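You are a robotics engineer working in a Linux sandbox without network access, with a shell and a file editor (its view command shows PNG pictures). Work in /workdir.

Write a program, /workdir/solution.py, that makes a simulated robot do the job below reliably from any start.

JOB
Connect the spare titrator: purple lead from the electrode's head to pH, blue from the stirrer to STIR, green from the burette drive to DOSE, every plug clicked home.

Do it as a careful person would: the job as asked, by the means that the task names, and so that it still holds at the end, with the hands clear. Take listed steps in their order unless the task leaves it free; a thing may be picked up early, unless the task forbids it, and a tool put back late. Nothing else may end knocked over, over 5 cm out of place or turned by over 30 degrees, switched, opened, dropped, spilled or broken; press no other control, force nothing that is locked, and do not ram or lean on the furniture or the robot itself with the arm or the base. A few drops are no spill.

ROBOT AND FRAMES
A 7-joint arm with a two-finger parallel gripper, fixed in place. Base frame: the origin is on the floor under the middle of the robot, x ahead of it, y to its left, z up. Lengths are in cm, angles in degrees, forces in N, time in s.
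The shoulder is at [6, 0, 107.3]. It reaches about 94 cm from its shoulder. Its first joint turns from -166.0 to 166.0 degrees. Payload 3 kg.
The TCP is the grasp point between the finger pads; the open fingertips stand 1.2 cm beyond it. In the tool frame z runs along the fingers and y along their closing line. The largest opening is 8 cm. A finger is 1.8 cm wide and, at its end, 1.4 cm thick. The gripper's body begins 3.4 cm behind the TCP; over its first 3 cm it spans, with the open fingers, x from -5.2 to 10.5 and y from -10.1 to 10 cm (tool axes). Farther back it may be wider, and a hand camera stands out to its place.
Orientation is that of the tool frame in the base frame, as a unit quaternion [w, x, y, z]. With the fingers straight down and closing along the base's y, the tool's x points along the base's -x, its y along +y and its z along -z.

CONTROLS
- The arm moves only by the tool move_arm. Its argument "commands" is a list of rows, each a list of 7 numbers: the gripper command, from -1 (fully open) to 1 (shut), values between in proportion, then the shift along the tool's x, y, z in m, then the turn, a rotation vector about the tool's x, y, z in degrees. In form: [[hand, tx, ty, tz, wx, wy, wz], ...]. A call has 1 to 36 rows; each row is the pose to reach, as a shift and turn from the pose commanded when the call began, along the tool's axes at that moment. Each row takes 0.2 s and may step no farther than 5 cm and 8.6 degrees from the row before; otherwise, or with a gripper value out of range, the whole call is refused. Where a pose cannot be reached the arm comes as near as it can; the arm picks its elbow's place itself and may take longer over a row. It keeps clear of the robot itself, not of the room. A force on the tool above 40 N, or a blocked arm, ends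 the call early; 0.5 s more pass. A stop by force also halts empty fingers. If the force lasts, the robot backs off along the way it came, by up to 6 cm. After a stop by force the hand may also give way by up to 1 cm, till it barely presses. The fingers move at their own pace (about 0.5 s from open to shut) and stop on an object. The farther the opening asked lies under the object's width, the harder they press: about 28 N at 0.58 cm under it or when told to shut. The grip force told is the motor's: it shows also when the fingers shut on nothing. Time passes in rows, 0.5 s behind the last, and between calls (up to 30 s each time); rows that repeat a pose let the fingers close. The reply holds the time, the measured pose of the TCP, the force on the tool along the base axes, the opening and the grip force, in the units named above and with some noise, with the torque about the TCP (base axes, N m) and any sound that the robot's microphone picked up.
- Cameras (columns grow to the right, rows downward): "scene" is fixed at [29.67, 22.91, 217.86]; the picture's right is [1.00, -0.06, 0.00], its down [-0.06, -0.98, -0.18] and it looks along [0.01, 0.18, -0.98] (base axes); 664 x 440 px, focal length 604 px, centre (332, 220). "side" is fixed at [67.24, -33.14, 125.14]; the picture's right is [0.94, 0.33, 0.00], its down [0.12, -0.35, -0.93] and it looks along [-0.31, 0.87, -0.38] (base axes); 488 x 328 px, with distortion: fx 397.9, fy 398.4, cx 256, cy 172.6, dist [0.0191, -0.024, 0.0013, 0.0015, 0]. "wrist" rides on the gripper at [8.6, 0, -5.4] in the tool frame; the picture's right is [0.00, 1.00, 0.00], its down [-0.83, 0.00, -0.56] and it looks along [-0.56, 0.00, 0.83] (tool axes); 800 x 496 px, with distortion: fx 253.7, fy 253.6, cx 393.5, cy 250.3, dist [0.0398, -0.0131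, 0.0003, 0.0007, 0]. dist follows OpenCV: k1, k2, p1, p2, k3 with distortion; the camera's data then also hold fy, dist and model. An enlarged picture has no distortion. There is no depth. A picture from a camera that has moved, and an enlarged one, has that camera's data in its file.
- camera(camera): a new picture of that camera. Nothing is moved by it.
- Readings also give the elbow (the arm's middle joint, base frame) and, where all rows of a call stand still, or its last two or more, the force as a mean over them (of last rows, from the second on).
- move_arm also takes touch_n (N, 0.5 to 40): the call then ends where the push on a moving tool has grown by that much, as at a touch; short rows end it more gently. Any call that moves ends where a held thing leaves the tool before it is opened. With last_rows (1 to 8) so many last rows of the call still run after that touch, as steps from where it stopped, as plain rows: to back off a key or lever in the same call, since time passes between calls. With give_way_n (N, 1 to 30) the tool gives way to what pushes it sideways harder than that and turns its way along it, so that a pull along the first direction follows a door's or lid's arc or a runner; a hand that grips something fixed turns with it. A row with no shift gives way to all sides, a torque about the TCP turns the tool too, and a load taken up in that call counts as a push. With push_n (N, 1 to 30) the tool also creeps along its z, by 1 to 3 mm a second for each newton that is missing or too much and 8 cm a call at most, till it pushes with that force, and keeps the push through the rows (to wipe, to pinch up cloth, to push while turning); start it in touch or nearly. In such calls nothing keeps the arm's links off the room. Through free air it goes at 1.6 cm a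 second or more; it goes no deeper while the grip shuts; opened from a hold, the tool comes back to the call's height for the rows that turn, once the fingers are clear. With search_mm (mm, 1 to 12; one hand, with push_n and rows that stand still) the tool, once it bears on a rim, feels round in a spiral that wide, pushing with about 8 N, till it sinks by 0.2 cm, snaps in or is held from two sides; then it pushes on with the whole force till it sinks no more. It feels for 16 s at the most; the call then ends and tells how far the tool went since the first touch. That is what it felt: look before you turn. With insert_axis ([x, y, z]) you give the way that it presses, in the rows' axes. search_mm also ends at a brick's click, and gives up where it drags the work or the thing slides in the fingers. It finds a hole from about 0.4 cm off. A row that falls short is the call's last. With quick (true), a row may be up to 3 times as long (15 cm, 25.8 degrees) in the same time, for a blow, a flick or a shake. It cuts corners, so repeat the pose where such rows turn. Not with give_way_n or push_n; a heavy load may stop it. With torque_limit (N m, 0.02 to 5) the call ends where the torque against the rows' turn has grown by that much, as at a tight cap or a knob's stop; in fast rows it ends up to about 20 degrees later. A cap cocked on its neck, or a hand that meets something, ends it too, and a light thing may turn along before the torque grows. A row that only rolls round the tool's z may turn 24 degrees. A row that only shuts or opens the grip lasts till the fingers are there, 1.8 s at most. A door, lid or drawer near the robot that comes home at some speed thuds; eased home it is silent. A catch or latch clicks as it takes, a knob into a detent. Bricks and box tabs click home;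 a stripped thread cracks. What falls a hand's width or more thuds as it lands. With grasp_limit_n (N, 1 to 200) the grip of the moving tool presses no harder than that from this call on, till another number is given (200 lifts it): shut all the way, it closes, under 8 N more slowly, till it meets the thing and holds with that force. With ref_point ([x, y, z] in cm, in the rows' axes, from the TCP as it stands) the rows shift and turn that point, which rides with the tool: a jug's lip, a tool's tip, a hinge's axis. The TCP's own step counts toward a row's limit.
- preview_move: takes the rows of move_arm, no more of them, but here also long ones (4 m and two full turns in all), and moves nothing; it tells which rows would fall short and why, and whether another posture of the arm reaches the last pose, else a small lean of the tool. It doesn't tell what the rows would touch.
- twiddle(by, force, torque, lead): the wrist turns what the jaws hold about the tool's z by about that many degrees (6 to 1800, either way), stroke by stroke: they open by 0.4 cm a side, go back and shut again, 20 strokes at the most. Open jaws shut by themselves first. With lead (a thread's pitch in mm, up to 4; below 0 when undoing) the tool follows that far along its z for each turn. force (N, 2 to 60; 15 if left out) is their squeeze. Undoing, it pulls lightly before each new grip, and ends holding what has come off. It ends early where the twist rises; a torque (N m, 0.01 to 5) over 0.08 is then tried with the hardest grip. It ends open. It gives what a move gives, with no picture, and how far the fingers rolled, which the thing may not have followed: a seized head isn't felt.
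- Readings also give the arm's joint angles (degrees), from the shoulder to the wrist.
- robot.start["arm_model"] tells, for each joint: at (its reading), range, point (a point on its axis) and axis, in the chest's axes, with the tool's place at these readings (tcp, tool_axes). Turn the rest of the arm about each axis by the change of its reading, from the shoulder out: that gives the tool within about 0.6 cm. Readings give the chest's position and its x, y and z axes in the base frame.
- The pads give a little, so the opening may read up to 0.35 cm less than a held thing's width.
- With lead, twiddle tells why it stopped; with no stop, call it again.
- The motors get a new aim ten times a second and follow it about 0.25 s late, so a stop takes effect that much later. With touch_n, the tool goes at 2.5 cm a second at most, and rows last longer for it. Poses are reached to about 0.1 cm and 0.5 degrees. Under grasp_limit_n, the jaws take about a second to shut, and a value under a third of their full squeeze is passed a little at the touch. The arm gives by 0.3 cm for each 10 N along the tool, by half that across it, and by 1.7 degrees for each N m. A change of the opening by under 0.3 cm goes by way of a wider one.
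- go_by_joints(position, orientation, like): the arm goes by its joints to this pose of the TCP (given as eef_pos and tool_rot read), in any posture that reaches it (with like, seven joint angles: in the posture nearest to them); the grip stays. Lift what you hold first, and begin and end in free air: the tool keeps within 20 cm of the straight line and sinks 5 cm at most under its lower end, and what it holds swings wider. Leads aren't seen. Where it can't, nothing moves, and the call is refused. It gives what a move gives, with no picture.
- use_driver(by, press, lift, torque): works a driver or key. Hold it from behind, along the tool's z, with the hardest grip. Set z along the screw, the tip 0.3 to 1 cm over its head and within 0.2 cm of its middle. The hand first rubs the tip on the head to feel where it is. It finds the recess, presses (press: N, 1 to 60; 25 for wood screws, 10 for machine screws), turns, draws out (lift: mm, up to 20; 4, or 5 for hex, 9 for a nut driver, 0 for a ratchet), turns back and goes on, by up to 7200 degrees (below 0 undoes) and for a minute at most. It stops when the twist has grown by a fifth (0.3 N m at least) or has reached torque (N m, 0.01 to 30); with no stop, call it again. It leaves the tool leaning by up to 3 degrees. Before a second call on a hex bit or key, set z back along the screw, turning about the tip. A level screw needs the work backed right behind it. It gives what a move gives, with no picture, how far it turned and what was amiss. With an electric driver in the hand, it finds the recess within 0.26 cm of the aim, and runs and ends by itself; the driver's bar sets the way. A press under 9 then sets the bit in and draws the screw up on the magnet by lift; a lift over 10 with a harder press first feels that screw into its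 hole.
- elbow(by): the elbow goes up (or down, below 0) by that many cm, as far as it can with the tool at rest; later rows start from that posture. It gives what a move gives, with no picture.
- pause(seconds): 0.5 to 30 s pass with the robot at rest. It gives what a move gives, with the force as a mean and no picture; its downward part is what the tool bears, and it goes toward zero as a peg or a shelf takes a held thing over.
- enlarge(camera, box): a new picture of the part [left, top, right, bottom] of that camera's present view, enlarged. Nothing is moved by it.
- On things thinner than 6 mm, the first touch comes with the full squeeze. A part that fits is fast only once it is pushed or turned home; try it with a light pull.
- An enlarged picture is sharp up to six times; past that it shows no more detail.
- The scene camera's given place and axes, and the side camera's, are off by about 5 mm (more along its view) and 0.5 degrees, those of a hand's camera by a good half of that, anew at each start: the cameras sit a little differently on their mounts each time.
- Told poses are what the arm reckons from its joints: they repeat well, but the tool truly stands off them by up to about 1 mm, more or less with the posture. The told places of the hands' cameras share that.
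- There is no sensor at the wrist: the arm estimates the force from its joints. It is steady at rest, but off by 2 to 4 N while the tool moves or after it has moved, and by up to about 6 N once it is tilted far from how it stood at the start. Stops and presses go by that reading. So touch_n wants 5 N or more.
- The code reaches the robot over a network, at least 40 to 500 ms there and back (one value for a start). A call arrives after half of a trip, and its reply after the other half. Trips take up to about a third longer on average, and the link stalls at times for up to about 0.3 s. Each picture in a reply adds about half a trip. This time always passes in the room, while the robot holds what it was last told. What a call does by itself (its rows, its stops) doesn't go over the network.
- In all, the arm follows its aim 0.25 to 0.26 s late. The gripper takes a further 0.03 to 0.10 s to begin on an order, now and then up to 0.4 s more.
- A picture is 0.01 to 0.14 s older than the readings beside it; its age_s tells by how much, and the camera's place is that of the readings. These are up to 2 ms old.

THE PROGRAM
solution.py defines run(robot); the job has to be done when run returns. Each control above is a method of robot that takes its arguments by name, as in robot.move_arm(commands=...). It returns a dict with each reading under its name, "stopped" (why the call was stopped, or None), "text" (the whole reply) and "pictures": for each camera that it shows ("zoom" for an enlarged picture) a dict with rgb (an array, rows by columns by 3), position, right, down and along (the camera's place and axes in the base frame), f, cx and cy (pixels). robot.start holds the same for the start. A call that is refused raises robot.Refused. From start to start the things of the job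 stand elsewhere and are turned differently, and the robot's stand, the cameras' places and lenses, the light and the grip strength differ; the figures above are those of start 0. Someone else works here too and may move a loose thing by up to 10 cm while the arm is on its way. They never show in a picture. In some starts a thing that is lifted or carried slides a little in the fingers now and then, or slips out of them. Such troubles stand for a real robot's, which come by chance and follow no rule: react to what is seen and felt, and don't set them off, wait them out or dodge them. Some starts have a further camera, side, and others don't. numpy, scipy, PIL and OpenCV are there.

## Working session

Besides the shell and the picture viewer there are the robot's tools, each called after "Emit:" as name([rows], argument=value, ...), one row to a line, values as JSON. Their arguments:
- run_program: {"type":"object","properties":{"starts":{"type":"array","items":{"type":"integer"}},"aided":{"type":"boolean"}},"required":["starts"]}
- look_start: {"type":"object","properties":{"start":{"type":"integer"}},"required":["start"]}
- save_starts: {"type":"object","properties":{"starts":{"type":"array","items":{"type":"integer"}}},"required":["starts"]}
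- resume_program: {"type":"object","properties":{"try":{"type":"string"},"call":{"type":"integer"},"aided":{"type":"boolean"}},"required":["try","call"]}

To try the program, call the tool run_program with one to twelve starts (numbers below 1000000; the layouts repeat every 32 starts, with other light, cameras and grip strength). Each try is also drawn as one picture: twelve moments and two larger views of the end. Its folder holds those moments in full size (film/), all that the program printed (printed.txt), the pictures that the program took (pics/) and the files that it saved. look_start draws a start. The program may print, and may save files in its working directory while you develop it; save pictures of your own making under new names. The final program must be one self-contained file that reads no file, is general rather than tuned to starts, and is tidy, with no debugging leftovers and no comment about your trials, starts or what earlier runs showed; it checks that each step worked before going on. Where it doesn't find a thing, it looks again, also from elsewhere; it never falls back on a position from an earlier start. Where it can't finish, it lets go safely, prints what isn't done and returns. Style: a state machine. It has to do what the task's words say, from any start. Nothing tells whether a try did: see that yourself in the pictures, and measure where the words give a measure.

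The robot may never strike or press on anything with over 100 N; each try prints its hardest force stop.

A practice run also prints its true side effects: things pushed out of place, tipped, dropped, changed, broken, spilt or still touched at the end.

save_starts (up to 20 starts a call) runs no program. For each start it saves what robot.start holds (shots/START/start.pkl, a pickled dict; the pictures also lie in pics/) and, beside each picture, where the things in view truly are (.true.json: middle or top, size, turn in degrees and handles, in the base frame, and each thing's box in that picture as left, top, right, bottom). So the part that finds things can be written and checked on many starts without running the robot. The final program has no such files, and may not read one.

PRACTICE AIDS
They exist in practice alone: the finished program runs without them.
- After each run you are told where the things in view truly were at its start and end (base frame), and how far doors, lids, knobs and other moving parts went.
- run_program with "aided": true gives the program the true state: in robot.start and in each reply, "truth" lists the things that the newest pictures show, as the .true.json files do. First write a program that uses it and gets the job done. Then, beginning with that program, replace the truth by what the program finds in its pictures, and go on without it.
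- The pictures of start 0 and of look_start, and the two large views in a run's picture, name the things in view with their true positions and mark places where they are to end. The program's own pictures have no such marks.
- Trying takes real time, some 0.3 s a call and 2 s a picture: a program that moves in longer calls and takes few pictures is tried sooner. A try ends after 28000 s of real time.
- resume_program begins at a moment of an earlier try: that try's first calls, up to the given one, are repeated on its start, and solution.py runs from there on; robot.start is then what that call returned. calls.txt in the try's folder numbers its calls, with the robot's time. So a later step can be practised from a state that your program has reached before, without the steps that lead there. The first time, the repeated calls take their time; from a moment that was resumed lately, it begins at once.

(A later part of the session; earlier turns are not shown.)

```bash
cd /workdir && cat src/50_plugs.py src/60_bench.py
```

```text
# ---------------------------------------------------------------- plugs
# A plug's pose has its origin in the middle of the body's front face and x pointing along the pin.

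BODY_LENGTH, SLEEVE_LENGTH, CABLE_RADIUS = 3.0, 1.0, 0.2


def polygon(radius, corners, phase=0.0):
    angle = np.radians(phase) + np.arange(corners) * 2 * np.pi / corners
    return radius * np.column_stack([np.cos(angle), np.sin(angle)])


def section_at(x, section):
    return np.column_stack([np.full(len(section), x), section])


class Shape:
    """The build of one kind of plug; its body's edges are rounded by bevel."""

    def __init__(self, width, height, pin, section, bevel, rolls):
        self.width, self.height, self.pin, self.bevel, self.rolls = width, height, pin, bevel, rolls
        self.roll_spread = 2.0 if len(rolls) == 1 else 30.0
        inset = section * (1 - 2 * bevel / np.array([width, height]))
        self.corners = np.vstack([section_at(x, s) for depth, s in
                                  ((0, inset), (0.3 * bevel, 0.3 * inset + 0.7 * section), (bevel, section))
                                  for x in (-depth, depth - BODY_LENGTH)])


def rounded_box(width, height, radius):
    arc = polygon(radius, 16, 11.25)
    return arc + np.sign(arc) * [width / 2 - radius, height / 2 - radius]


OCTAGON = polygon(0.7, 8, 22.5)
SHAPES = {"purple": Shape(1.293, 1.293, 1.0, OCTAGON, 0.04, (0, -11, 11, 22)),
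          "blue": Shape(1.293, 1.293, 1.4, OCTAGON, 0.04, (0, -11, 11, 22)),
          "green": Shape(1.7, 1.3, 0.9, rounded_box(1.7, 1.3, 0.15), 0.15, (0,))}
BODY_MIDDLE, BODY_REAR = np.array([-BODY_LENGTH / 2, 0, 0]), np.array([-BODY_LENGTH, 0, 0])
PLUG_ENDS = np.array([[1.0, 0, 0], [-BODY_LENGTH - SLEEVE_LENGTH, 0, 0]])
ABOVE_NOSE = np.array([[0, y, z] for y in (-0.3, 0, 0.3) for z in (0.85, 1.0, 1.15, 1.3)])
SLEEVE = np.vstack([section_at(-BODY_LENGTH, polygon(0.42, 10)),
                    section_at(-BODY_LENGTH - SLEEVE_LENGTH, polygon(0.28, 10))])


def hull(pixels):
    """The indices of the pixels' convex hull, in order."""
    return cv2.convexHull(pixels.astype(np.float32), returnPoints=False).ravel()


def depth_inside(pixels, shape):
    """How deep each pixel lies in the convex hull of a shape's pixels (below 0 outside)."""
    contour = shape[hull(shape)].astype(np.float32)
    return np.array([cv2.pointPolygonTest(contour, (float(u), float(v)), True) for u, v in pixels])


def silhouette(view, pose, corners, count):
    """The outline of a convex body as a view sees it."""
    pixels = view.project(pose(corners))
    order = hull(pixels)
    order = np.append(order, order[0])
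    length = np.concatenate([[0], np.cumsum(np.linalg.norm(np.diff(pixels[order], axis=0), axis=1) + 1e-9)])
    at = (np.arange(count) + 0.5) / count * length[-1]
    i = np.searchsorted(length, at) - 1
    start, tangents = corners[order[i]], corners[order[i + 1]] - corners[order[i]]
    share = (at - length[i]) / (length[i + 1] - length[i])
    return Outline(start + share[:, None] * tangents, tangents, corners.mean(axis=0))


def match_body(view, colour, pose, reach):
    """Matches a plug's silhouette, leaving out what its own sleeve hides. The reach is in cm."""
    outline = silhouette(view, pose, SHAPES[colour].corners, 56)
    if pose.local(view.camera.p)[0] < -BODY_LENGTH:
        hidden = depth_inside(view.project(pose(outline.points)), view.project(pose(SLEEVE))) > -1
        outline = outline.only(~hidden)
    return Match(view, view.tints[colour], outline, pose, max(1.5, reach * view.scale(pose.p)), 4)


def fit_plug(views, colour, guess, pivot, spread, reaches):
    """Fits a plug within a spread of a guess: shifts, and turns about a pivot.

    Returns its pose and for each view the share of its outline that was seen there.
    """
    placed = lambda x: (guess * Pose(pivot)).nudged(x) * Pose(-pivot)
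    x = np.zeros(6)
    for reach in reaches:
        matches = [match_body(view, colour, placed(x), reach) for view in views]
        blurs = [max(0.5, 0.25 * reach * view.scale(guess.p)) for view in views]
        x = solve(lambda x: np.concatenate([m.misses(placed(x)) / b for m, b in zip(matches, blurs)]),
                  x, lambda x: x / np.array(spread))
    pose = placed(x)
    return pose, [m.agreement(pose, max(1.0, 0.06 * m.view.scale(pose.p))) for m in matches]


def fit_lying_plug(views, colour, guess):
    """Fits a plug on the bench. One view can't tell its height and dip, which then stay as guessed."""
    shape = SHAPES[colour]
    spread = (2, 2, 0.02, 3, 0.5, 40) if len(views) == 1 else (2, 2, 0.2, shape.roll_spread, 3, 40)
    starts = [guess.nudged([0, 0, 0, roll, 0, 0]) for roll in (shape.rolls if len(views) > 1 else [0])]
    fits = [fit_plug(views, colour, start, BODY_MIDDLE, spread, (0.6, 0.4, 0.25, 0.15, 0.1)) for start in starts]
    pose, seen = max(fits, key=lambda fit: sum(fit[1]))
    return Pose(pose.p, level_axes(pose.heading, pose.dip)), min(seen)


def fit_raised_plug(views, colour, guess):
    """Fits a plug that other leads hold off the bench, somewhere on the first view's ray through the guess."""
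    middle = guess * Pose(BODY_MIDDLE)
    ray = views[0].camera.p - middle.p
    starts = [middle.shifted(lift * ray / ray[2]) * Pose([0, 0, 0], level_axes(0, dip)) * Pose(-BODY_MIDDLE)
              for lift, dip in itertools.product((0.7, 1.5, 2.3, 3.1, 4.0, 5.0), (-20, 0, 20))]
    spread = (1, 1, 1, 20, 15, 20)
    fits = [fit_plug(views, colour, start, BODY_MIDDLE, spread, (0.5, 0.3, 0.15, 0.1)) for start in starts]
    pose, seen = max(fits, key=lambda fit: min(fit[1]))
    return Pose(pose.p, level_axes(pose.heading, pose.dip)), min(seen)


def lies_covered(view, colour, plug):
    """Whether another lead lies on a plug where the fingers are to hold it."""
    half = SHAPES[colour].width / 2 - 0.15
    top = view.project(plug([[x, y, 0.9] for x in np.linspace(-3.4, -1.4, 15) for y in np.linspace(-half, half, 9)]))
    return sum(sample(view.masks[other], top).mean() for other in HUES if other != colour) > 0.08


def fit_seated_plug(view, colour, mouth):
    """The pose of a plug that sticks in a socket, or None where none is seen. It begins where the sleeve does."""
    gaps, facing = np.arange(-0.1, 1.5, 0.02), 0.42 * unit(mouth.local(view.camera.p) * [0, 1, 1])
    points = [[BODY_REAR + facing - [gap + step, 0, 0] for step in np.linspace(-0.2, 0.2, 10)] for gap in gaps]
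    coloured = sample(view.purity(colour), view.project(mouth(points)))
    drops = coloured[:, :5].mean(axis=1) - coloured[:, 5:].mean(axis=1)
    starts = [mouth.nudged([-gaps[np.argmax(drops)], 0, 0, roll, 0, 0]) for roll in SHAPES[colour].rolls]
    fits = [fit_plug([view], colour, start, np.zeros(3), (0.1, 0.04, 0.04, 12, 2, 3), (0.25, 0.15, 0.1))
            for start in starts]
    pose, (seen,) = max(fits, key=lambda fit: fit[1])
    return pose if drops.max() > 0.5 and seen > 0.45 else None


def fit_held_plug(view, colour, guess):
    """The pose of the plug between the fingers, seen from behind, or None where it isn't seen."""
    shape, tint, rear = SHAPES[colour], view.purity(colour), guess * Pose(BODY_REAR)
    placed = lambda x: rear.nudged(x) * Pose(-BODY_REAR)
    marks = (Outline.of_circle(0.41, 24, -BODY_LENGTH).inside_out()
             + Outline.of_circle(CABLE_RADIUS, 16, -BODY_LENGTH - SLEEVE_LENGTH))
    outline = lambda pose: silhouette(view, pose, shape.corners, 64) + marks

    slides = np.array(list(itertools.product(np.arange(-0.9, 0.91, 0.3), [0], np.arange(-0.9, 0.91, 0.04))))
    steps, best = np.array([0.05, 0.15]) * view.scale(rear.p), -np.inf
    for roll, pitch in itertools.product(shape.rolls, range(-30, 21, 2)):
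        pose = placed(np.array([0, 0, 0, roll, pitch, 0.0]))
        edges = outline(pose)
        _, normals = edges.drawn(view, pose)
        pixels = view.project(pose(edges.points)[None] + (slides @ rear.R.T)[:, None])
        above = placed(np.array([0, 0, 0, 0, pitch, 0.0]))(ABOVE_NOSE)
        drop = np.mean([sample(tint, pixels - s * normals) - sample(tint, pixels + s * normals) for s in steps], axis=0)
        beyond = np.clip(2 * sample(tint, view.project(above[None] + (slides @ rear.R.T)[:, None])) - 0.5, 0, 1)
        contrast = (drop.mean(axis=1) - 0.25 * beyond.mean(axis=1)
                    - 0.002 * abs(pitch) - 0.04 * np.linalg.norm(slides, axis=1))
        if contrast.max() > best:
            best, x = contrast.max(), np.array([*slides[np.argmax(contrast)], roll, pitch, 0])

    spread = np.array([0.4, 0.1, 0.5, shape.roll_spread, 8.0, 0.3])
    for reach in (0.12, 0.08, 0.05, 0.03):
        pixels = reach * view.scale(rear.p)
        match = Match(view, tint, outline(placed(x)), placed(x), pixels, 0.06)
        x = solve(lambda x: match.misses(placed(x)) / (0.3 * pixels), x, lambda x: x / spread)
    seen = match.agreement(placed(x), 0.025 * view.scale(rear.p))
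    return placed(x) * Pose([0, 0, 0], rotation([-x[3], 0, 0])) if seen > 0.5 else None


def plug_evidence(view, colour, pose):
    """How much a body's ends look like a plug's (0 to 2): a dark sleeve or a bright pin, and a cable behind."""
    behind = lambda steps, sides: pose([[-BODY_LENGTH - s, y, 0.15] for s in steps for y in sides])
    beside = view.project(pose([[x, y, -0.7] for x in (-4, -2, 0) for y in (-1.8, 1.8)]))
    around = np.percentile(-sample(view.dark, beside), 60)
    sleeve = view.project(behind((0.4, 0.6, 0.8), (-0.1, 0.1)))
    dark = (-sample(view.dark, sleeve) < 0.62 * around) & (sample(view.tints[colour], sleeve) < 0.12 * around)
    ahead = lambda sides: -sample(view.dark, view.project(pose([[x, y, 0.1] for x in (0.4, 0.7) for y in sides])))
    bright = ahead(np.arange(-0.45, 0.46, 0.15)).max() > 1.25 * max(around, *ahead((-1.8, -1.3, 1.3, 1.8)))
    cable = view.project(behind((1.4, 1.8, 2.2), np.arange(-0.6, 0.61, 0.15)))
    coloured = np.max([sample(view.masks[other], cable) * (1.0 if other == colour else 0.4) for other in HUES], axis=0)
    return max(dark.mean(), 0.75 * bright) + coloured.reshape(3, -1).max(axis=1).mean()


def turned_round(pose):
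    return pose * Pose(BODY_REAR, level_axes(180))


# ---------------------------------------------------------------- the electrode

HEAD_RADIUS, HEAD_LENGTH = 0.85, 2.33
HEAD = np.vstack([section_at(x, polygon(HEAD_RADIUS, 24)) for x in (0, HEAD_LENGTH)])


def find_head(view, stirrer):
    """The pose of the socket in the electrode's head, which stands over the stirrer, or None."""
    count, _, stats, middles = cv2.connectedComponentsWithStats(view.masks["purple"].astype(np.uint8))
    for label in range(1, count):
        middle = view.on_plane([middles[label]], stirrer([5.5, 0, 0]), stirrer.R[:, 0])[0]
        _, side, height = stirrer.local(middle)
        head = Pose(middle + HEAD_LENGTH / 2 * UP, level_axes(stirrer.heading + 180, 90))
        drawn = view.project(head(HEAD)).astype(np.float32)
        share = stats[label, cv2.CC_STAT_AREA] / max(cv2.contourArea(drawn[hull(drawn)]), 1)
        if abs(side) < 4 and 6 < height < 20 and 0.55 < share < 1.6:
            return head
    return None


def fit_head(views, head):
    """Fits the electrode's head to views from different sides; None where they don't agree."""
    x = np.zeros(3)
    for reach in (1.0, 0.6, 0.3, 0.15, 0.1):
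        pose = head * Pose(x)
        matches = [Match(view, view.tints["purple"], silhouette(view, pose, HEAD, 64), pose,
                         reach * view.scale(head.p), 3) for view in views]
        x = solve(lambda x: np.concatenate([m.misses(head * Pose(x)) / (0.25 * reach * m.view.scale(head.p))
                                            for m in matches]), x, lambda x: x / 3)
    head = head * Pose(x)
    return head if all(m.agreement(head, 0.08 * m.view.scale(head.p)) > 0.55 for m in matches) else None


def refit_socket(view, socket):
    """A socket's pose, shifted to where an enlarged view shows its rim."""
    placed = lambda x: socket.pose * Pose(x)
    rim = silhouette(view, socket.pose, HEAD, 64) if socket.upright else RING
    x, scale = np.zeros(3), view.scale(socket.pose.p)
    for reach in (0.35, 0.15, 0.08):
        match = Match(view, view.tints[socket.colour], rim, placed(x), reach * scale, 2)
        x = solve(lambda x: match.misses(placed(x)) / (0.3 * reach * scale), x, lambda x: x / [0.07, 0.15, 0.15])
    return placed(x) if match.agreement(placed(x), max(1.5, 0.04 * scale)) > 0.4 else socket.pose


# ---------------------------------------------------------------- the bench
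# The bench frame has its origin under the titrator's middle socket, x pointing into the devices and y to the left.

# Blocks that make up each device: from x, to x, half width, height.
DEVICE_BLOCKS = {"titrator": [(0, 14.5, 9.0, 15.5)],
                 "stirrer": [(0, 13, 5.5, 9.3), (4.2, 13.5, 1.3, 19.3), (10.5, 13.5, 1.0, 23.5)],
                 "drive": [(0, 14, 5.1, 10.3), (1.0, 6.2, 2.5, 21.5), (5.5, 14, 5.1, 22.5)]}
CLUTTER_HEIGHT = 10.0
TRACE_STEP = 0.5


class Socket:
    """A socket, and how far the hand must lean back to bring a plug home in it."""

    def __init__(self, name, colour, pose, lean):
        self.name, self.colour, self.pose, self.lean = name, colour, pose, lean
        self.upright = pose.R[2, 0] < -0.5
        self.plugged, self.tries, self.pushes = False, 0, 0


class Loose:
    """A plug that lies on the bench."""

    def __init__(self, colour, pose):
        self.colour, self.pose = colour, pose

    @property
    def middle(self):
        return self.pose(BODY_MIDDLE)


class Chart:
    """A top view of the bench; rows run toward the devices, columns to the left."""
    CELL = 0.15
    CORNER, EXTENT = np.array([-30.0, -54.0]), np.array([45.0, 108.0])

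    def __init__(self, frame):
        self.frame, self.shape = frame, tuple(np.round(self.EXTENT / self.CELL).astype(int))
        self.places = np.indices(self.shape).transpose(1, 2, 0) * self.CELL + self.CORNER
        self.x, self.y = self.places[..., 0], self.places[..., 1]

    def pixels(self, view, height):
        return view.project(self.frame(np.dstack([self.places, np.full(self.shape, height)])))

    def coloured(self, view, colour, height):
        pixels = self.pixels(view, height)
        return (sample(view.masks[colour], pixels) > 0.5) & view.shows(pixels)

    def cells(self, points):
        """The rows and columns under base frame points, kept within the chart."""
        cells = np.round((self.frame.local(points)[..., :2] - self.CORNER) / self.CELL).astype(int)
        return tuple(np.moveaxis(np.clip(cells, 0, np.array(self.shape) - 1), -1, 0))

    def block(self, pose, back, front, half_width):
        """The cells under a rectangle that lies along a pose's x."""
        rows, columns = self.cells(pose([[back, -half_width, 0], [front, -half_width, 0],
                                         [front, half_width, 0], [back, half_width, 0]]))
        return cv2.fillConvexPoly(np.zeros(self.shape, np.uint8), np.column_stack([columns, rows]), 1) > 0

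    def around(self, point, radius):
        """The cells within a radius of a base frame point."""
        return np.linalg.norm(self.places - self.frame.local(point)[:2], axis=2) < radius

    def disc(self, radius):
        size = 2 * int(round(radius / self.CELL)) + 1
        return cv2.getStructuringElement(cv2.MORPH_ELLIPSE, (size, size))

    def grown(self, cells, radius):
        return cv2.dilate(cells.astype(np.float32), self.disc(radius)).astype(cells.dtype)

    def thick(self, cells, radius):
        """Those parts of a mask that a disc of this radius fits into."""
        return cv2.morphologyEx(cells.astype(np.uint8), cv2.MORPH_OPEN, self.disc(radius)) > 0


class Bench:
    """The devices with their sockets, and what else stands and lies before them."""

    def __init__(self, faces, head, views):
        titrator = faces["titrator"]
        self.frame = titrator.shifted(-SOCKET_HEIGHT * UP)
        self.chart = chart = Chart(self.frame)
        on_titrator = lambda colour: titrator * Pose([0, FACES["titrator"][colour], 0])
        self.sockets = [Socket("pH", "purple", on_titrator("purple"), 29.5),
                        Socket("the electrode's head", "purple", head, 25.0),
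                        Socket("the stirrer", "blue", faces["stirrer"], 26.0),
                        Socket("STIR", "blue", on_titrator("blue"), 29.5),
                        Socket("the burette drive", "green", faces["drive"], 26.0),
                        Socket("DOSE", "green", on_titrator("green"), 29.5)]
        self.devices = np.max([chart.block(faces[name], *block[:3]) * np.float32(block[3])
                               for name, blocks in DEVICE_BLOCKS.items() for block in blocks], axis=0)
        bare, shown = zip(*(self.bare(view) for view in views))
        self.ever_bare, shown = np.any(bare, axis=0), np.any(shown, axis=0)
        rows = np.flatnonzero(self.ever_bare.sum(axis=1) > 0.5 * shown.sum(axis=1))
        columns = np.flatnonzero(self.ever_bare.sum(axis=0) > 0.25 * shown.sum(axis=0))
        self.top = np.zeros(chart.shape, bool)
        self.top[rows[0] + 2:, columns[0] + 2:columns[-1] - 1] = True
        self.depth = -chart.x[rows[0], 0]
        self.inland = cv2.distanceTransform(self.top.astype(np.uint8), cv2.DIST_L2, 3) * chart.CELL + 0.2
        self.clutter = np.zeros(chart.shape, bool)
        for view in views:
            self.note_clutter(view)

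    def side(self, pose):
        return self.frame.local(pose.p)[1]

    def out(self, point):
        """How far a point lies before the devices."""
        return -self.frame.local(point)[0]

    def heading(self, pose):
        """The heading of a plug, or of a hand with its camera behind, counted the way the wrist can turn."""
        x, y, _ = pose.R[:, 1] @ self.frame.R
        return wrap(np.degrees(np.arctan2(-x, y)) - 35) + 35

    def bare(self, view):
        """The cells that show the bare bench, and all that the view shows."""
        chart = self.chart
        pixels = chart.pixels(view, 0.0)
        shown, shade = view.shows(pixels), np.log(sample(view.rgb, pixels) + 8)
        light = shade.mean(axis=2)
        hue = shade - light[..., None]
        strip = shown & (np.abs(chart.x + 9) < 7) & (np.abs(chart.y) < 28)
        alike = np.linalg.norm(hue - np.median(hue[strip], axis=0), axis=2) < 0.09
        return shown & alike & (np.abs(light - np.median(light[strip]) + 0.1) < 0.5), shown

    def leads(self, view, height):
        """The cells under anything that has a lead's colour, if it lies at this height."""
        return np.any([self.chart.coloured(view, colour, height) for colour in HUES], axis=0)

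    def cables(self, view, plug):
        """The cells under cables, on the bench or a little over it, but for a plug and its own tail."""
        chart = self.chart
        own = chart.block(plug.pose, -7, 1.8, SHAPES[plug.colour].width / 2 + 0.6)
        return np.any([chart.coloured(view, colour, height) & ~(own & (colour == plug.colour))
                       for colour in HUES for height in (CABLE_RADIUS, 1.0)], axis=0)

    def note_clutter(self, view):
        """Notes what stands on the bench besides the leads, where the devices don't hide it."""
        chart = self.chart
        bare, shown = self.bare(view)
        self.ever_bare |= bare
        leads = chart.grown(self.leads(view, 0.0), 0.45)
        other = self.top & ~bare & ~leads & ((chart.x < -0.8) | ~self.ever_bare) & (self.devices == 0)
        self.clutter = np.where(shown, chart.thick(other & shown, 0.9), self.clutter)

    def heights(self, margin, plugs=()):
        """How high things stand over each cell, with a margin round these loose plugs and more round the rest."""
        chart = self.chart
        fixed = [self.devices, self.clutter * np.float32(CLUTTER_HEIGHT)]
        fixed += [chart.block(socket.pose, -4, 0, 0.9) * np.float32(SOCKET_HEIGHT + 0.8)
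                  for socket in self.sockets if socket.plugged and not socket.upright]
        loose = [np.zeros_like(self.devices)]
        loose += [chart.block(plug.pose, -3.7, 0.9, SHAPES[plug.colour].width / 2) * np.float32(1.3) for plug in plugs]
        return np.maximum(chart.grown(np.max(fixed, axis=0), margin + 0.3),
                          chart.grown(np.max(loose, axis=0), max(margin, 0)))

    def clears(self, heights, points):
        return bool(np.all(points[:, 2] - self.frame.p[2] > heights[self.chart.cells(points)]))

    def plug_patches(self, view, colour, covered):
        """Poses, up to their sense, for the patches of a colour that are as thick as a plug, or as a covered one."""
        chart, height = self.chart, SHAPES[colour].height / 2
        cells = chart.coloured(view, colour, height) & (self.devices == 0)
        if covered:
            cells |= ~chart.thick(~cells, 0.45) & chart.grown(self.leads(view, height), 0.15)
        cells = chart.thick(cells, 0.3 if covered else 0.45)
        count, labels, stats, _ = cv2.connectedComponentsWithStats(cells.astype(np.uint8))
        seats = view.project([socket.pose(BODY_MIDDLE) for socket in self.sockets if socket.colour == colour])
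        for label in range(1, count):
            if 1.3 < stats[label, cv2.CC_STAT_AREA] * chart.CELL ** 2 < 13:
                places = chart.places[labels == label]
                axis = np.linalg.eigh(np.cov(places.T))[1][:, 1]
                middle = self.frame * Pose([*places.mean(axis=0), height], level_axes(heading_of(axis)))
                if np.linalg.norm(seats - view.project(middle.p), axis=1).min() > 1.5 * view.scale(middle.p):
                    yield middle * Pose(-BODY_MIDDLE)

    def plugs_among(self, view, colour, guesses):
        """The plugs that lie on the bench at these guesses, the surest first."""
        found = []
        for guess in guesses:
            pose, seen = fit_lying_plug([view], colour, guess)
            evidence, pose = max(((plug_evidence(view, colour, p), p) for p in (pose, turned_round(pose))),
                                 key=lambda sense: sense[0])
            on_bench = (self.top & self.ever_bare)[self.chart.around(pose(BODY_MIDDLE), 3.5)].mean() > 0.12
            in_sight = self.clears(self.devices, np.linspace(pose(BODY_MIDDLE), view.camera.p, 60))
            if seen > 0.3 and evidence > 1.1 and on_bench and in_sight:
                found.append((seen + evidence, pose))
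        return [Loose(colour, pose) for _, pose in sorted(found, key=lambda plug: -plug[0])]

    def find_plugs(self, view, colour):
        """A lead's loose plugs. Where fewer lie open than it has empty sockets, they are sought under other leads."""
        plugs = self.plugs_among(view, colour, self.plug_patches(view, colour, False))[:2]
        missing = sum(not socket.plugged for socket in self.sockets if socket.colour == colour) - len(plugs)
        if missing > 0:
            guesses = [guess for guess in self.plug_patches(view, colour, True)
                       if all(np.linalg.norm(guess(BODY_MIDDLE) - plug.middle) > 3 for plug in plugs)]
            plugs += self.plugs_among(view, colour, guesses)[:missing]
        return plugs

    def trace_lead(self, view, colour, plug, length):
        """Bench x and y along a lead from the pose of one of its plugs on, as if all of it lay on the bench."""
        own = cv2.GaussianBlur(self.chart.coloured(view, colour, CABLE_RADIUS).astype(np.float32), (0, 0), 1.3)
        body = plug([[-back, 0, CABLE_RADIUS - SHAPES[colour].height / 2] for back in np.arange(0, 4.6, TRACE_STEP)])
        path = list(self.frame.local(view.on_plane(view.project(body), self.frame.p + CABLE_RADIUS * UP))[:, :2])
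        heading, lost = np.radians(heading_of(path[-1] - path[0])), 0
        bends = np.radians(np.arange(-24, 25, 3))[:, None]
        while len(path) * TRACE_STEP < length and lost < 5:
            angles = heading + bends * [1, 1.3, 1.5, 1.6]
            ahead = path[-1] + TRACE_STEP * np.cumsum(np.dstack([np.cos(angles), np.sin(angles)]), axis=1)
            support = sample(own, ((ahead - Chart.CORNER) / Chart.CELL)[..., ::-1])
            best = np.argmax(support.mean(axis=1) - 0.15 * np.abs(bends[:, 0]))
            heading, lost = angles[best, 0], 0 if support[best, 0] > 0.15 else lost + 1
            path.append(ahead[best, 0])
        return np.array(path[:len(path) - lost])
```

```bash
cd /workdir && cat src/65_hand.py src/70_arm.py
```

```text
# ---------------------------------------------------------------- planning for the hand

GRASP_BACK = 2.6      # from a plug's front face to the TCP
GRASP_SPARE = 0.6     # how much wider than the plug the fingers come down: too little for a cable to get between
SKEW_SLIP = 0.013     # how far a plug slides forward for each degree that the shutting fingers turn it
LOW_GAP = 0.14        # from the bench to the fingertips, for a deep grip or to pinch a cable
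RAKE_GAP = 0.25       # where they are to draw a cable along without scraping the bench
HIGH_GAP = 0.44       # and where they are to pass over cables
SAFE_INLAND = 3.0     # a plug nearer than this to the bench's edge is in danger of falling
FINGER_THICKNESS = 1.4
RAKE_REACH = 26.0     # how far from a plug its cable is raked or pinched at the most
LEAD_LENGTH = 54.0    # from one plug's front to the other's, at the most
TOW_OPENING, TOW_LIFT, TOW_LENGTH = 1.6, 1.5, 8.0
TOW_RELEASE = 5.0     # wide enough for a cable not to stay on a pad


def prism(profile, half_width):
    """Points on a part of the hand that has this profile in the tool's x and z."""
    corners = np.array(profile, float)
    rim = np.vstack([np.linspace(a, b, int(np.linalg.norm(b - a)) + 1, endpoint=False)
                     for a, b in zip(corners, np.roll(corners, -1, axis=0))])
    across = np.linspace(-half_width, half_width, int(2.5 * half_width) + 2)
    return np.array([[x, y, z] for y in across for x, z in rim])


HAND_FRONT = prism([(-5.2, -4.65), (-2.9, -4.65), (-2.9, -8.4), (-5.2, -8.4)], 1.4)
HAND = np.vstack([HAND_FRONT,
                  prism([(-1.7, -3.4), (1.7, -3.4), (3.0, -11), (-3.0, -11)], 10.1),
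                  prism([(-4.6, -11), (4.6, -11), (4.6, -22), (-4.6, -22)], 9.0),
                  prism([(7.45, -6.2), (9.45, -4.85), (11.1, -7.0), (9.1, -8.5), (3.0, -10.0)], 1.3)])
FINGER_PROFILE = [(-0.86, 0.95), (-0.6, 1.2), (0.6, 1.2), (0.86, 0.95), (1.0, -3.4), (-1.0, -3.4)]


@lru_cache
def hand_points(opening, closing=False):
    """Points on the hand; when it is closing, also on all that its fingers pass through."""
    if closing:
        return np.vstack([HAND, prism(FINGER_PROFILE, opening / 2 + FINGER_THICKNESS)])
    finger = prism(FINGER_PROFILE, FINGER_THICKNESS / 2)
    return np.vstack([HAND] + [finger + [0, side * (opening + FINGER_THICKNESS) / 2, 0] for side in (-1, 1)])


def tip_drop(lean):
    """How far the fingertips reach below the TCP."""
    return max(z * np.cos(np.radians(lean)) + x * np.sin(np.radians(lean)) for x, z in FINGER_PROFILE) + 0.03


def hand_at(frame, out, side, height, lean, heading=0.0):
    """A pose of the hand before the devices."""
    return frame * Pose([-out, side, height], level_axes(heading) @ hand_axes(lean))


def grasp_of(plug, colour, lean, back=GRASP_BACK):
    """The hand's pose for holding a plug."""
    return plug * Pose([-back, 0, LOW_GAP + tip_drop(lean) - SHAPES[colour].height / 2], hand_axes(lean))


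# A way to take a lying plug: the hand's lean, its skew to the plug, how far back it holds it,
# whether it takes no heed of the plug's dip, and whether it comes from the pin's end.
Way = namedtuple("Way", "lean skew back level backward")
WAYS_TO_MOVE = [Way(lean, skew, back + SKEW_SLIP * skew, True, backward)
                for backward in (False, True) for back in (1.7, 0.8, 2.4)
                for skew in (0, 15, 30, 40, 48, 55) for lean in (10, 26) if back == 1.7 or skew <= 30]
EASY_WAYS_TO_MOVE = [way for way in WAYS_TO_MOVE if way.skew <= 30 and not way.backward]


def ways_to_plug_in(lean, upright=False):
    """For a socket in a panel, a plug must be held by its very end; for an upright one it may be taken more askew."""
    holds = [(skew, GRASP_BACK) for skew in (0, 8, 16, 24)]
    holds += [(skew, 1.7 + SKEW_SLIP * skew) for skew in (32, 40, 48) if upright]
    return [Way(lean, skew, back, level, False) for skew, back in holds for level in (False, True)]


class Grip:
    """The hand's pose and opening for taking a plug. Fingers that come down askew turn it into line as they shut."""

    def __init__(self, bench, plug, way, cables):
        lying = Pose(plug.pose.p, level_axes(plug.pose.heading)) if way.level else plug.pose
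        lying = turned_round(lying) if way.backward else lying
        slant, skew = np.radians(way.skew), -np.copysign(way.skew, bench.heading(lying))
        aligned = lying * Pose([SKEW_SLIP * way.skew - way.back, 0, 0], level_axes(skew)) * Pose([way.back, 0, 0])
        self.way = way
        self.opening = SHAPES[plug.colour].width / np.cos(slant) + 1.8 * np.tan(slant) + GRASP_SPARE
        self.aligned = turned_round(aligned) if way.backward else aligned
        sweep = np.linspace(-1, 1, 41) * (self.opening / 2 + FINGER_THICKNESS + 0.1)
        swept = aligned([[x - way.back, y, 0] for x in (-0.5, 0, 0.5, 1) for y in sweep])
        gap = HIGH_GAP if cables is not None and cables[bench.chart.cells(swept)].any() else LOW_GAP
        pose = grasp_of(aligned, plug.colour, way.lean, way.back)
        lowest = pose([[x, 0, z] for x, z in FINGER_PROFILE])[:, 2].min() - bench.frame.p[2]
        self.pose = pose.shifted(max(gap - lowest, 0) * UP)

    def shoves_off(self, bench, heights):
        """Whether the plug's tail, as it is turned, would strike something that lies near the bench's edge."""
        cells = bench.chart.cells(self.aligned([[-back, 0, 0] for back in np.arange(3, 7.1, 0.5)]))
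        return self.way.skew > 0 and np.any((heights[cells] > 0) & (bench.inland[cells] < 2 * SAFE_INLAND))


def plan_grip(bench, heights, plug, ways, cables=None):
    """A grip in the first of these ways that the hand has room for, or None."""
    for way in ways:
        grip = Grip(bench, plug, way, cables)
        points = grip.pose(hand_points(round(grip.opening, 1), closing=True))
        if bench.heading(grip.pose) > -125 and bench.clears(heights, points) and not grip.shoves_off(bench, heights):
            return grip
    return None


def elbow_room(bench, plug):
    """The cells that have to be free of other plugs before a plug is drawn out from the devices."""
    chart, out = bench.chart, bench.out(plug.middle)
    beside = np.abs(chart.y - bench.frame.local(plug.middle)[1]) < 5.2
    return beside & (-chart.x > out) & (-chart.x < max(out, 8) + 5)


def plan_spot(bench, view, plug, others, taboo, held):
    """The nearest pose in which to lay a plug so that it is safe and can be taken for its socket, or None.

    It is laid with its pin turned toward the devices, and with room for its cable to swing it back.
    """
    chart, heights, cables = bench.chart, bench.heights(0.8, others), bench.cables(view, plug)
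    x, y, _ = bench.frame.local(plug.middle)
    heading, spots = bench.heading(plug.pose), []
    lying = lambda place, angle: bench.frame * Pose([*place, 0.65], level_axes(angle)) * Pose(-BODY_MIDDLE)
    for dx, dy in itertools.product(np.arange(-10, 8.0), np.arange(-10, 11.0)):
        cell = chart.cells(bench.frame([x + dx, y + dy, 0]))
        if bench.inland[cell] > SAFE_INLAND + 1.7 and not taboo[cell]:
            limit = np.interp(-x - dx, [10, 14], [62, 90])
            spot = lying((x + dx, y + dy), np.clip(heading, -limit, limit))
            under = cables[chart.cells(spot([[a, b, 0] for a in (-3, -2, -1, 0) for b in np.arange(-2, 2.1, 0.25)]))]
            stretch = dy * np.sin(np.radians(heading))
            crowding = sum(max(6 - np.linalg.norm(other.middle - spot(BODY_MIDDLE)), 0) for other in others)
            cost = np.hypot(dx, dy) + max(2 * stretch, -0.5 * stretch) + 2.5 * under.any() + 2 * crowding
            spots.append((cost, (x + dx, y + dy), spot))

    def takeable(place, limit):
        swung = lying(place, np.copysign(min(abs(heading) + 10, limit), heading))
        return plan_grip(bench, heights, Loose(plug.colour, swung), ways_to_plug_in(29.5))

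    nearest, most = None, np.inf
    for cost, place, spot in sorted(spots, key=lambda spot: spot[0]):
        if cost > most:
            break
        if bench.clears(heights, (spot * held.inverse())(hand_points(4.0, closing=True))) and takeable(place, 98):
            if takeable(place, 125):
                return spot
            if nearest is None:
                nearest, most = spot, cost + 4
    return nearest


def between(start, end, count):
    """Poses spread evenly along a straight move."""
    spin = rotation_vector(start.R.T @ end.R)
    shares = np.arange(1, count + 1) / count
    return [Pose(start.p + (end.p - start.p) * share, start.R @ rotation(spin * share)) for share in shares]


# A move of the fingers that draws a cable; it is wary where it may pull at a connected lead.
Stroke = namedtuple("Stroke", "opening start end wary")
# How a raking finger may be set down: its cost, the room it leaves to the cable, and the hand's lean.
RAKE_STANCES = ((0, 0.8, 27), (1.5, 0.4, 27), (3, 0.4, 33))


def rake_starts(bench, heights, lead):
    """Poses in which a fingertip stands right behind a lead, as (cost, opening, pose, index of the lead's point)."""
    radii = np.interp(TRACE_STEP * np.arange(len(lead)) - BODY_LENGTH, [0, SLEEVE_LENGTH], [1.1, CABLE_RADIUS])
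    for index in range(2, len(lead) - 2, 2):
        run = lead[index + 2] - lead[index - 2]
        if abs(run[1]) < 0.6 * np.linalg.norm(run):
            continue
        nearby = np.abs(np.arange(len(lead)) - index) < 9
        for opening, finger in ((0.0, 0), (3.0, -1), (3.0, 1), (7.6, -1), (7.6, 1)):
            touched = nearby & (np.abs(lead[:, 1] - lead[index, 1]) < (0.8 if finger else 1.5))
            innermost = np.max(lead[touched, 0] + radii[touched])
            for (cost, spare, lean), heading in itertools.product(RAKE_STANCES, (0, -15, 15)):
                tip = hand_at(bench.frame, -innermost - spare, lead[index, 1], RAKE_GAP + tip_drop(lean), lean, heading)
                pose = tip * Pose([0, -finger * (opening + FINGER_THICKNESS) / 2, 0])
                if bench.clears(heights, pose(hand_points(opening))):
                    yield cost + abs(heading) / 6 + opening / 5, opening, pose, index
                    break


def rake_end(bench, start, length):
    """Where a stroke ends. The hand straightens on the way, so that its camera rises clear of the other leads."""
    straightening = min(2 * length, lean_of(start) - 10)
    return Pose(start.p - length * bench.frame.R[:, 0], start.R @ rotation([0, straightening, 0]))


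def raked(bench, plug, hook, reach):
    """Where a plug will lie when its lead, at reach from its front, is drawn out to hook (bench x and y)."""
    heading = bench.heading(plug.pose)
    angle = max(90 - 6 * (reach - 4), 25)
    angle = np.copysign(min(angle, abs(heading)) if reach > 4 else angle, heading)
    chord = level_axes((angle + np.copysign(90, heading)) / 2 if reach > 4 else angle)[:2, 0]
    return Loose(plug.colour, bench.frame * Pose([*(hook + reach * chord), 0.65], level_axes(angle)))


def plan_rake(bench, view, plug, others, earlier, margin):
    """A stroke of the fingertips that draws a plug to where it can be taken, or None.

    It keeps the fingertips off cables, other plugs and connected leads, and away from the starts of earlier strokes.
    """
    chart, outward = bench.chart, -bench.frame.R[:, 0]
    crowded, fixed = bench.heights(margin, others), bench.heights(margin)
    roomy = np.maximum(bench.heights(0.9), crowded)
    lead, cables = bench.trace_lead(view, plug.colour, plug.pose, RAKE_REACH), bench.leads(view, CABLE_RADIUS)
    connected = np.zeros(chart.shape, bool)
    for colour in {socket.colour for socket in bench.sockets if socket.plugged} - {plug.colour}:
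        connected |= chart.grown(chart.coloured(view, colour, CABLE_RADIUS), 1.2)
    best, least = None, np.inf
    for cost, opening, start, index in rake_starts(bench, crowded, lead):
        tips = start([[0.6, side * (opening / 2 + y), 1.2] for side in (-1, 1) for y in (0.1, 0.7, 1.3)])
        gaps = bench.frame.local(tips)[:, None, :2] - lead
        caught = np.flatnonzero(np.any((np.abs(gaps[..., 1]) < 0.3) & (np.abs(gaps[..., 0] - 1.5) < 1.5), axis=0))
        index = min([index, *caught])
        reach = TRACE_STEP * index
        cost += (0.6 * abs(reach - 6.5) + 6 * np.any(cables[chart.cells(tips)])
                 + 5 * sum(np.linalg.norm(start.p - pose.p) < 2 for pose in earlier))
        slack, points = bench.frame.local(start.p)[0] - lead[index, 0], hand_points(opening)
        for length in np.arange(1.0, bench.depth - 5.5 + bench.frame.local(start.p)[0], 1.0):
            end = rake_end(bench, start, length)
            if cost + 0.2 * length > least or not bench.clears(fixed, end(points)):
                break
            if length > slack + 2:
                goal = raked(bench, plug, lead[index] - [length - slack + 0.7, 0], reach)
                doubt = 0 if plan_grip(bench, roomy, goal, EASY_WAYS_TO_MOVE) else 8 + 0.5 * abs(bench.out(end.p) - 14)
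                snags = connected[chart.cells(np.linspace(tips, tips + length * outward, 16))].any()
                strain = snags * max(6, 2.5 * length - 9)
                total = cost + 0.2 * length + doubt + strain + 3 * (not bench.clears(crowded, end(points)))
                if total < least:
                    best, least = Stroke(opening, start, end, snags), total
    return best


def plan_tow(bench, view, colour, lead, others, anchored):
    """A pinch and short pull that draws the beginning of a traced lead toward the open, or None.

    The rest of the lead is left slack if it is anchored in a socket, and else isn't pushed toward the bench's edge.
    """
    chart, heights, points = bench.chart, bench.heights(0.3, others), hand_points(TOW_OPENING, closing=True)
    foreign = np.any([chart.coloured(view, other, CABLE_RADIUS) for other in HUES if other != colour], axis=0)
    inland = lambda places: bench.inland[chart.cells(bench.frame(np.column_stack([places, 0 * places[:, 0]])))].min()
    last, tows = min(len(lead) * TRACE_STEP - (16 if anchored else 2), RAKE_REACH), []
    for index, skew in itertools.product(range(11, int(last / TRACE_STEP), 2), (0, 25)):
        hook, rest, heading = lead[index], lead[index:], heading_of(lead[index - 2] - lead[index + 2])
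        heading = wrap(heading + 180) if abs(heading) > 110 else heading
        heading -= np.copysign(skew, heading)
        start = hand_at(bench.frame, -hook[0], hook[1], LOW_GAP + tip_drop(10), 10, heading)
        under = start([[x, y, 1.2] for x in (-0.6, 0, 0.6) for y in np.linspace(-2.2, 2.2, 31)])
        if foreign[chart.cells(under)].any() or not bench.clears(heights, start(points)):
            continue
        for pull in polygon(TOW_LENGTH, 24):
            goal = hook + pull
            drawn = np.linalg.norm(goal - lead[0]) - TRACE_STEP * index
            if anchored:
                safe = np.linalg.norm(goal - rest[-1]) < 0.8 * TRACE_STEP * len(rest)
            else:
                safe = inland(rest + pull) >= np.clip(inland(rest), 1.5, SAFE_INLAND)
            if safe and drawn > 2 and 9 < -goal[0] < bench.depth - 5:
                cost = 0.4 * abs(goal[0] + 13) + 0.05 * index + 0.04 * skew - drawn
                tows.append((cost, start, start.shifted(bench.frame.R[:, :2] @ pull)))
    for _, start, end in sorted(tows, key=lambda tow: tow[0]):
        halfway = between(start, end, 2)[0].shifted(TOW_LIFT * UP)
        if bench.clears(heights, np.vstack([halfway(points), end(hand_points(TOW_RELEASE, closing=True))])):
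            return Stroke(TOW_OPENING, start, end, True)
    return None


def halfway_axes(bench, start, goal):
    """The hand's axes halfway through its turn from one pose to another, going round the way the wrist can."""
    heading = np.mean([bench.heading(pose) for pose in (start, goal)])
    return bench.frame.R @ level_axes(heading) @ hand_axes((lean_of(start) + lean_of(goal)) / 2)


def plan_shift(bench, start, goal, points):
    """Stations for a low move with a plug, or None.

    The hand turns as early as the devices allow and makes no detour, which would thrust the cable toward the edge.
    """
    heights, halfway = bench.heights(0.1), halfway_axes(bench, start, goal)
    for share in (0.5, 0.65, 0.8, 1.0):
        middle = Pose(start.p + share * (goal.p - start.p), halfway)
        passed = between(start, middle, 6)[1:] + between(middle, goal, 6)
        if all(bench.clears(heights, pose(points)) for pose in passed):
            return [middle, goal]
    return None


def plan_route(bench, start, goal, points, floor):
    """Stations from one pose of the hand to another: the lowest clear way, at floor's height or more."""
    heights, frame = bench.heights(0.7) + 0.5, bench.frame
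    clutter = bench.chart.grown(bench.clutter, 0.6) * CLUTTER_HEIGHT

    def moved(pose, out, height):
        x, y, z = frame.local(pose.p)
        return Pose(frame([min(x, -out), y, max(z, height)]), pose.R)

    halfway = halfway_axes(bench, start, goal)
    for height, out in itertools.product([floor] + [h for h in (16, 22, 28, 34) if h > floor], (-np.inf, 8, 13)):
        over_start, over_goal = moved(start, -np.inf, height), moved(goal, -np.inf, height)
        first, last = moved(start, out, height), moved(goal, out, height)
        middle = Pose((first.p + last.p) / 2, halfway)
        across = between(first, middle, 10) + between(middle, last, 10)
        out_and_in = between(over_start, first, 6) + between(over_goal, last, 6)
        if (all(bench.clears(heights, pose(points)) for pose in across)
                and all(bench.clears(clutter, pose(points)) for pose in out_and_in)):
            break
    return [over_start, first, middle, last, over_goal, goal]


# ---------------------------------------------------------------- the arm

SHOULDER_X = 6.0


class Arm:
    """Moves the hand through poses and takes pictures with it."""

    def __init__(self, robot):
        self.robot, self.optics, self.asked_opening = robot, Optics(), 8.0
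        self.sounds, self.cramped = "", False
        self.note(robot.start)
        self.wide = View(robot.start["pictures"]["wrist"], self.tool, self.opening, self.optics)

    def note(self, reply):
        w, x, y, z = reply["tool_rot"]
        self.tool = Pose(reply["eef_pos"], Rotation.from_quat([x, y, z, w]).as_matrix())
        self.opening = reply["grip_width"]
        self.stopped = bool(reply.get("stopped"))
        self.sounds += str(reply.get("heard", ""))

    def heard(self, sound):
        """Whether a sound was heard since it was last asked for."""
        heard, self.sounds = sound in self.sounds, self.sounds.replace(sound, "")
        return heard

    def reached(self, goal, tolerance):
        """Whether the hand is at a pose. If it isn't although nothing stopped it, the arm's posture is cramped."""
        there = np.linalg.norm(self.tool.p - goal.p) < tolerance
        self.cramped |= not (there or self.stopped)
        return there

    def rows(self, poses):
        """The poses as rows of a call that begins where the hand is."""
        steps = [self.tool.inverse() * pose for pose in poses]
        grip = float(np.clip(1 - self.asked_opening / 4, -1, 1))
        return [[grip, *(step.p / 100).tolist(), *rotation_vector(step.R).tolist()] for step in steps]

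    def move(self, *stations, step=4.6, turn=8.2, **options):
        """Goes through the stations in straight lines; tells whether it came through."""
        path = []
        for last, station in zip((self.tool, *stations), stations):
            steps = max(np.linalg.norm(station.p - last.p) / step,
                        np.linalg.norm(rotation_vector(last.R.T @ station.R)) / turn)
            path += between(last, station, int(np.ceil(steps - 1e-3)))
        while path:
            count = 1
            while count < min(36, len(path)) and np.linalg.norm(rotation_vector(self.tool.R.T @ path[count].R)) < 165:
                count += 1
            self.note(self.robot.move_arm(commands=self.rows(path[:count]), **options))
            if self.stopped or not self.reached(path[count - 1], 0.9):
                return False
            path = path[count:]
        return True

    def lower(self, goal):
        """Comes down on a pose from above, gently at the end, or as far as it can; tells whether it got there."""
        self.move(goal.shifted(1.2 * UP))
        self.move(*(goal.shifted(height * UP) for height in (0.9, 0.6, 0.36, 0.2, 0.1, 0.04, 0)), touch_n=8)
        return self.reached(goal, 0.5)

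    def drag(self, start, end, wary):
        """Draws a cable along a stroke. A wary hand goes slowly; where a lead comes taut, it stops and gives slack."""
        if not wary:
            self.move(start, end, step=1.0)
        elif not self.move(start, end, step=0.4, touch_n=10):
            way_back = start.p - self.tool.p
            way_back *= 2 / max(np.linalg.norm(way_back), 2)
            self.move(self.tool.shifted(0.25 * UP), self.tool.shifted(0.5 * UP + way_back), step=1.0)

    def change_posture(self, goal, swivel):
        """Goes to a pose in free air with the wrist bent the way that leaves it most room; stays put if it can't."""
        bearing = np.degrees(np.arctan2(goal.p[1], goal.p[0] - SHOULDER_X))
        roll = wrap(bearing - np.degrees(np.arctan2(-goal.R[0, 1], goal.R[1, 1])) + 45) - 45
        x, y, z, w = Rotation.from_matrix(goal.R).as_quat().tolist()
        self.cramped = False
        with suppress(self.robot.Refused):
            self.note(self.robot.go_by_joints(position=goal.p.tolist(), orientation=[w, x, y, z],
                                              like=[bearing - swivel, -10, swivel, 140, 0, 50, roll]))

    def set_opening(self, opening, **options):
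        self.asked_opening = opening
        self.note(self.robot.move_arm(commands=self.rows([self.tool] * 2), **options))

    def shut_gently(self):
        """Shuts the fingers slowly, so that a plug which they turn doesn't flick its cable; then squeezes."""
        self.set_opening(0.0, grasp_limit_n=4)
        self.set_opening(0.0, grasp_limit_n=200)

    def press(self, goal, force, step):
        """Creeps toward a pose until the push has grown by force, and takes the load off."""
        if self.move(goal, step=step, touch_n=force) and np.linalg.norm(self.tool.p - goal.p) > 0.2:
            self.move(self.tool.shifted(self.tool.p - goal.p))

    def feel_in(self, direction, force, width):
        """Presses along a direction while feeling round (width in mm) for a hole."""
        self.note(self.robot.move_arm(commands=self.rows([self.tool] * 3), push_n=force, search_mm=width,
                                      insert_axis=(direction @ self.tool.R).tolist()))

    def look(self):
        picture = self.robot.camera(camera="wrist")["pictures"]["wrist"]
        self.wide = View(picture, self.tool, self.opening, self.optics)
        return self.wide

    def zoom(self, points, margin):
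        """An enlarged picture of the part of the present view that holds the points, with a margin in cm."""
        wide = self.wide
        points = wide.tool(self.tool.local(np.atleast_2d(points)))
        pixels = wide.project(points)
        half = np.ptp(pixels, axis=0) / 2 + margin * wide.scale(points[0])
        half = wide.size * np.clip(np.max(half / wide.size), 1 / 12, 0.45)
        middle = np.clip((pixels.min(axis=0) + pixels.max(axis=0)) / 2, half + 1, wide.size - half - 1)
        box = np.round(np.concatenate([middle - half, middle + half])).astype(int).tolist()
        picture = self.robot.enlarge(camera="wrist", box=box)["pictures"]["zoom"]
        return View(picture, self.tool, self.opening, self.optics)
```

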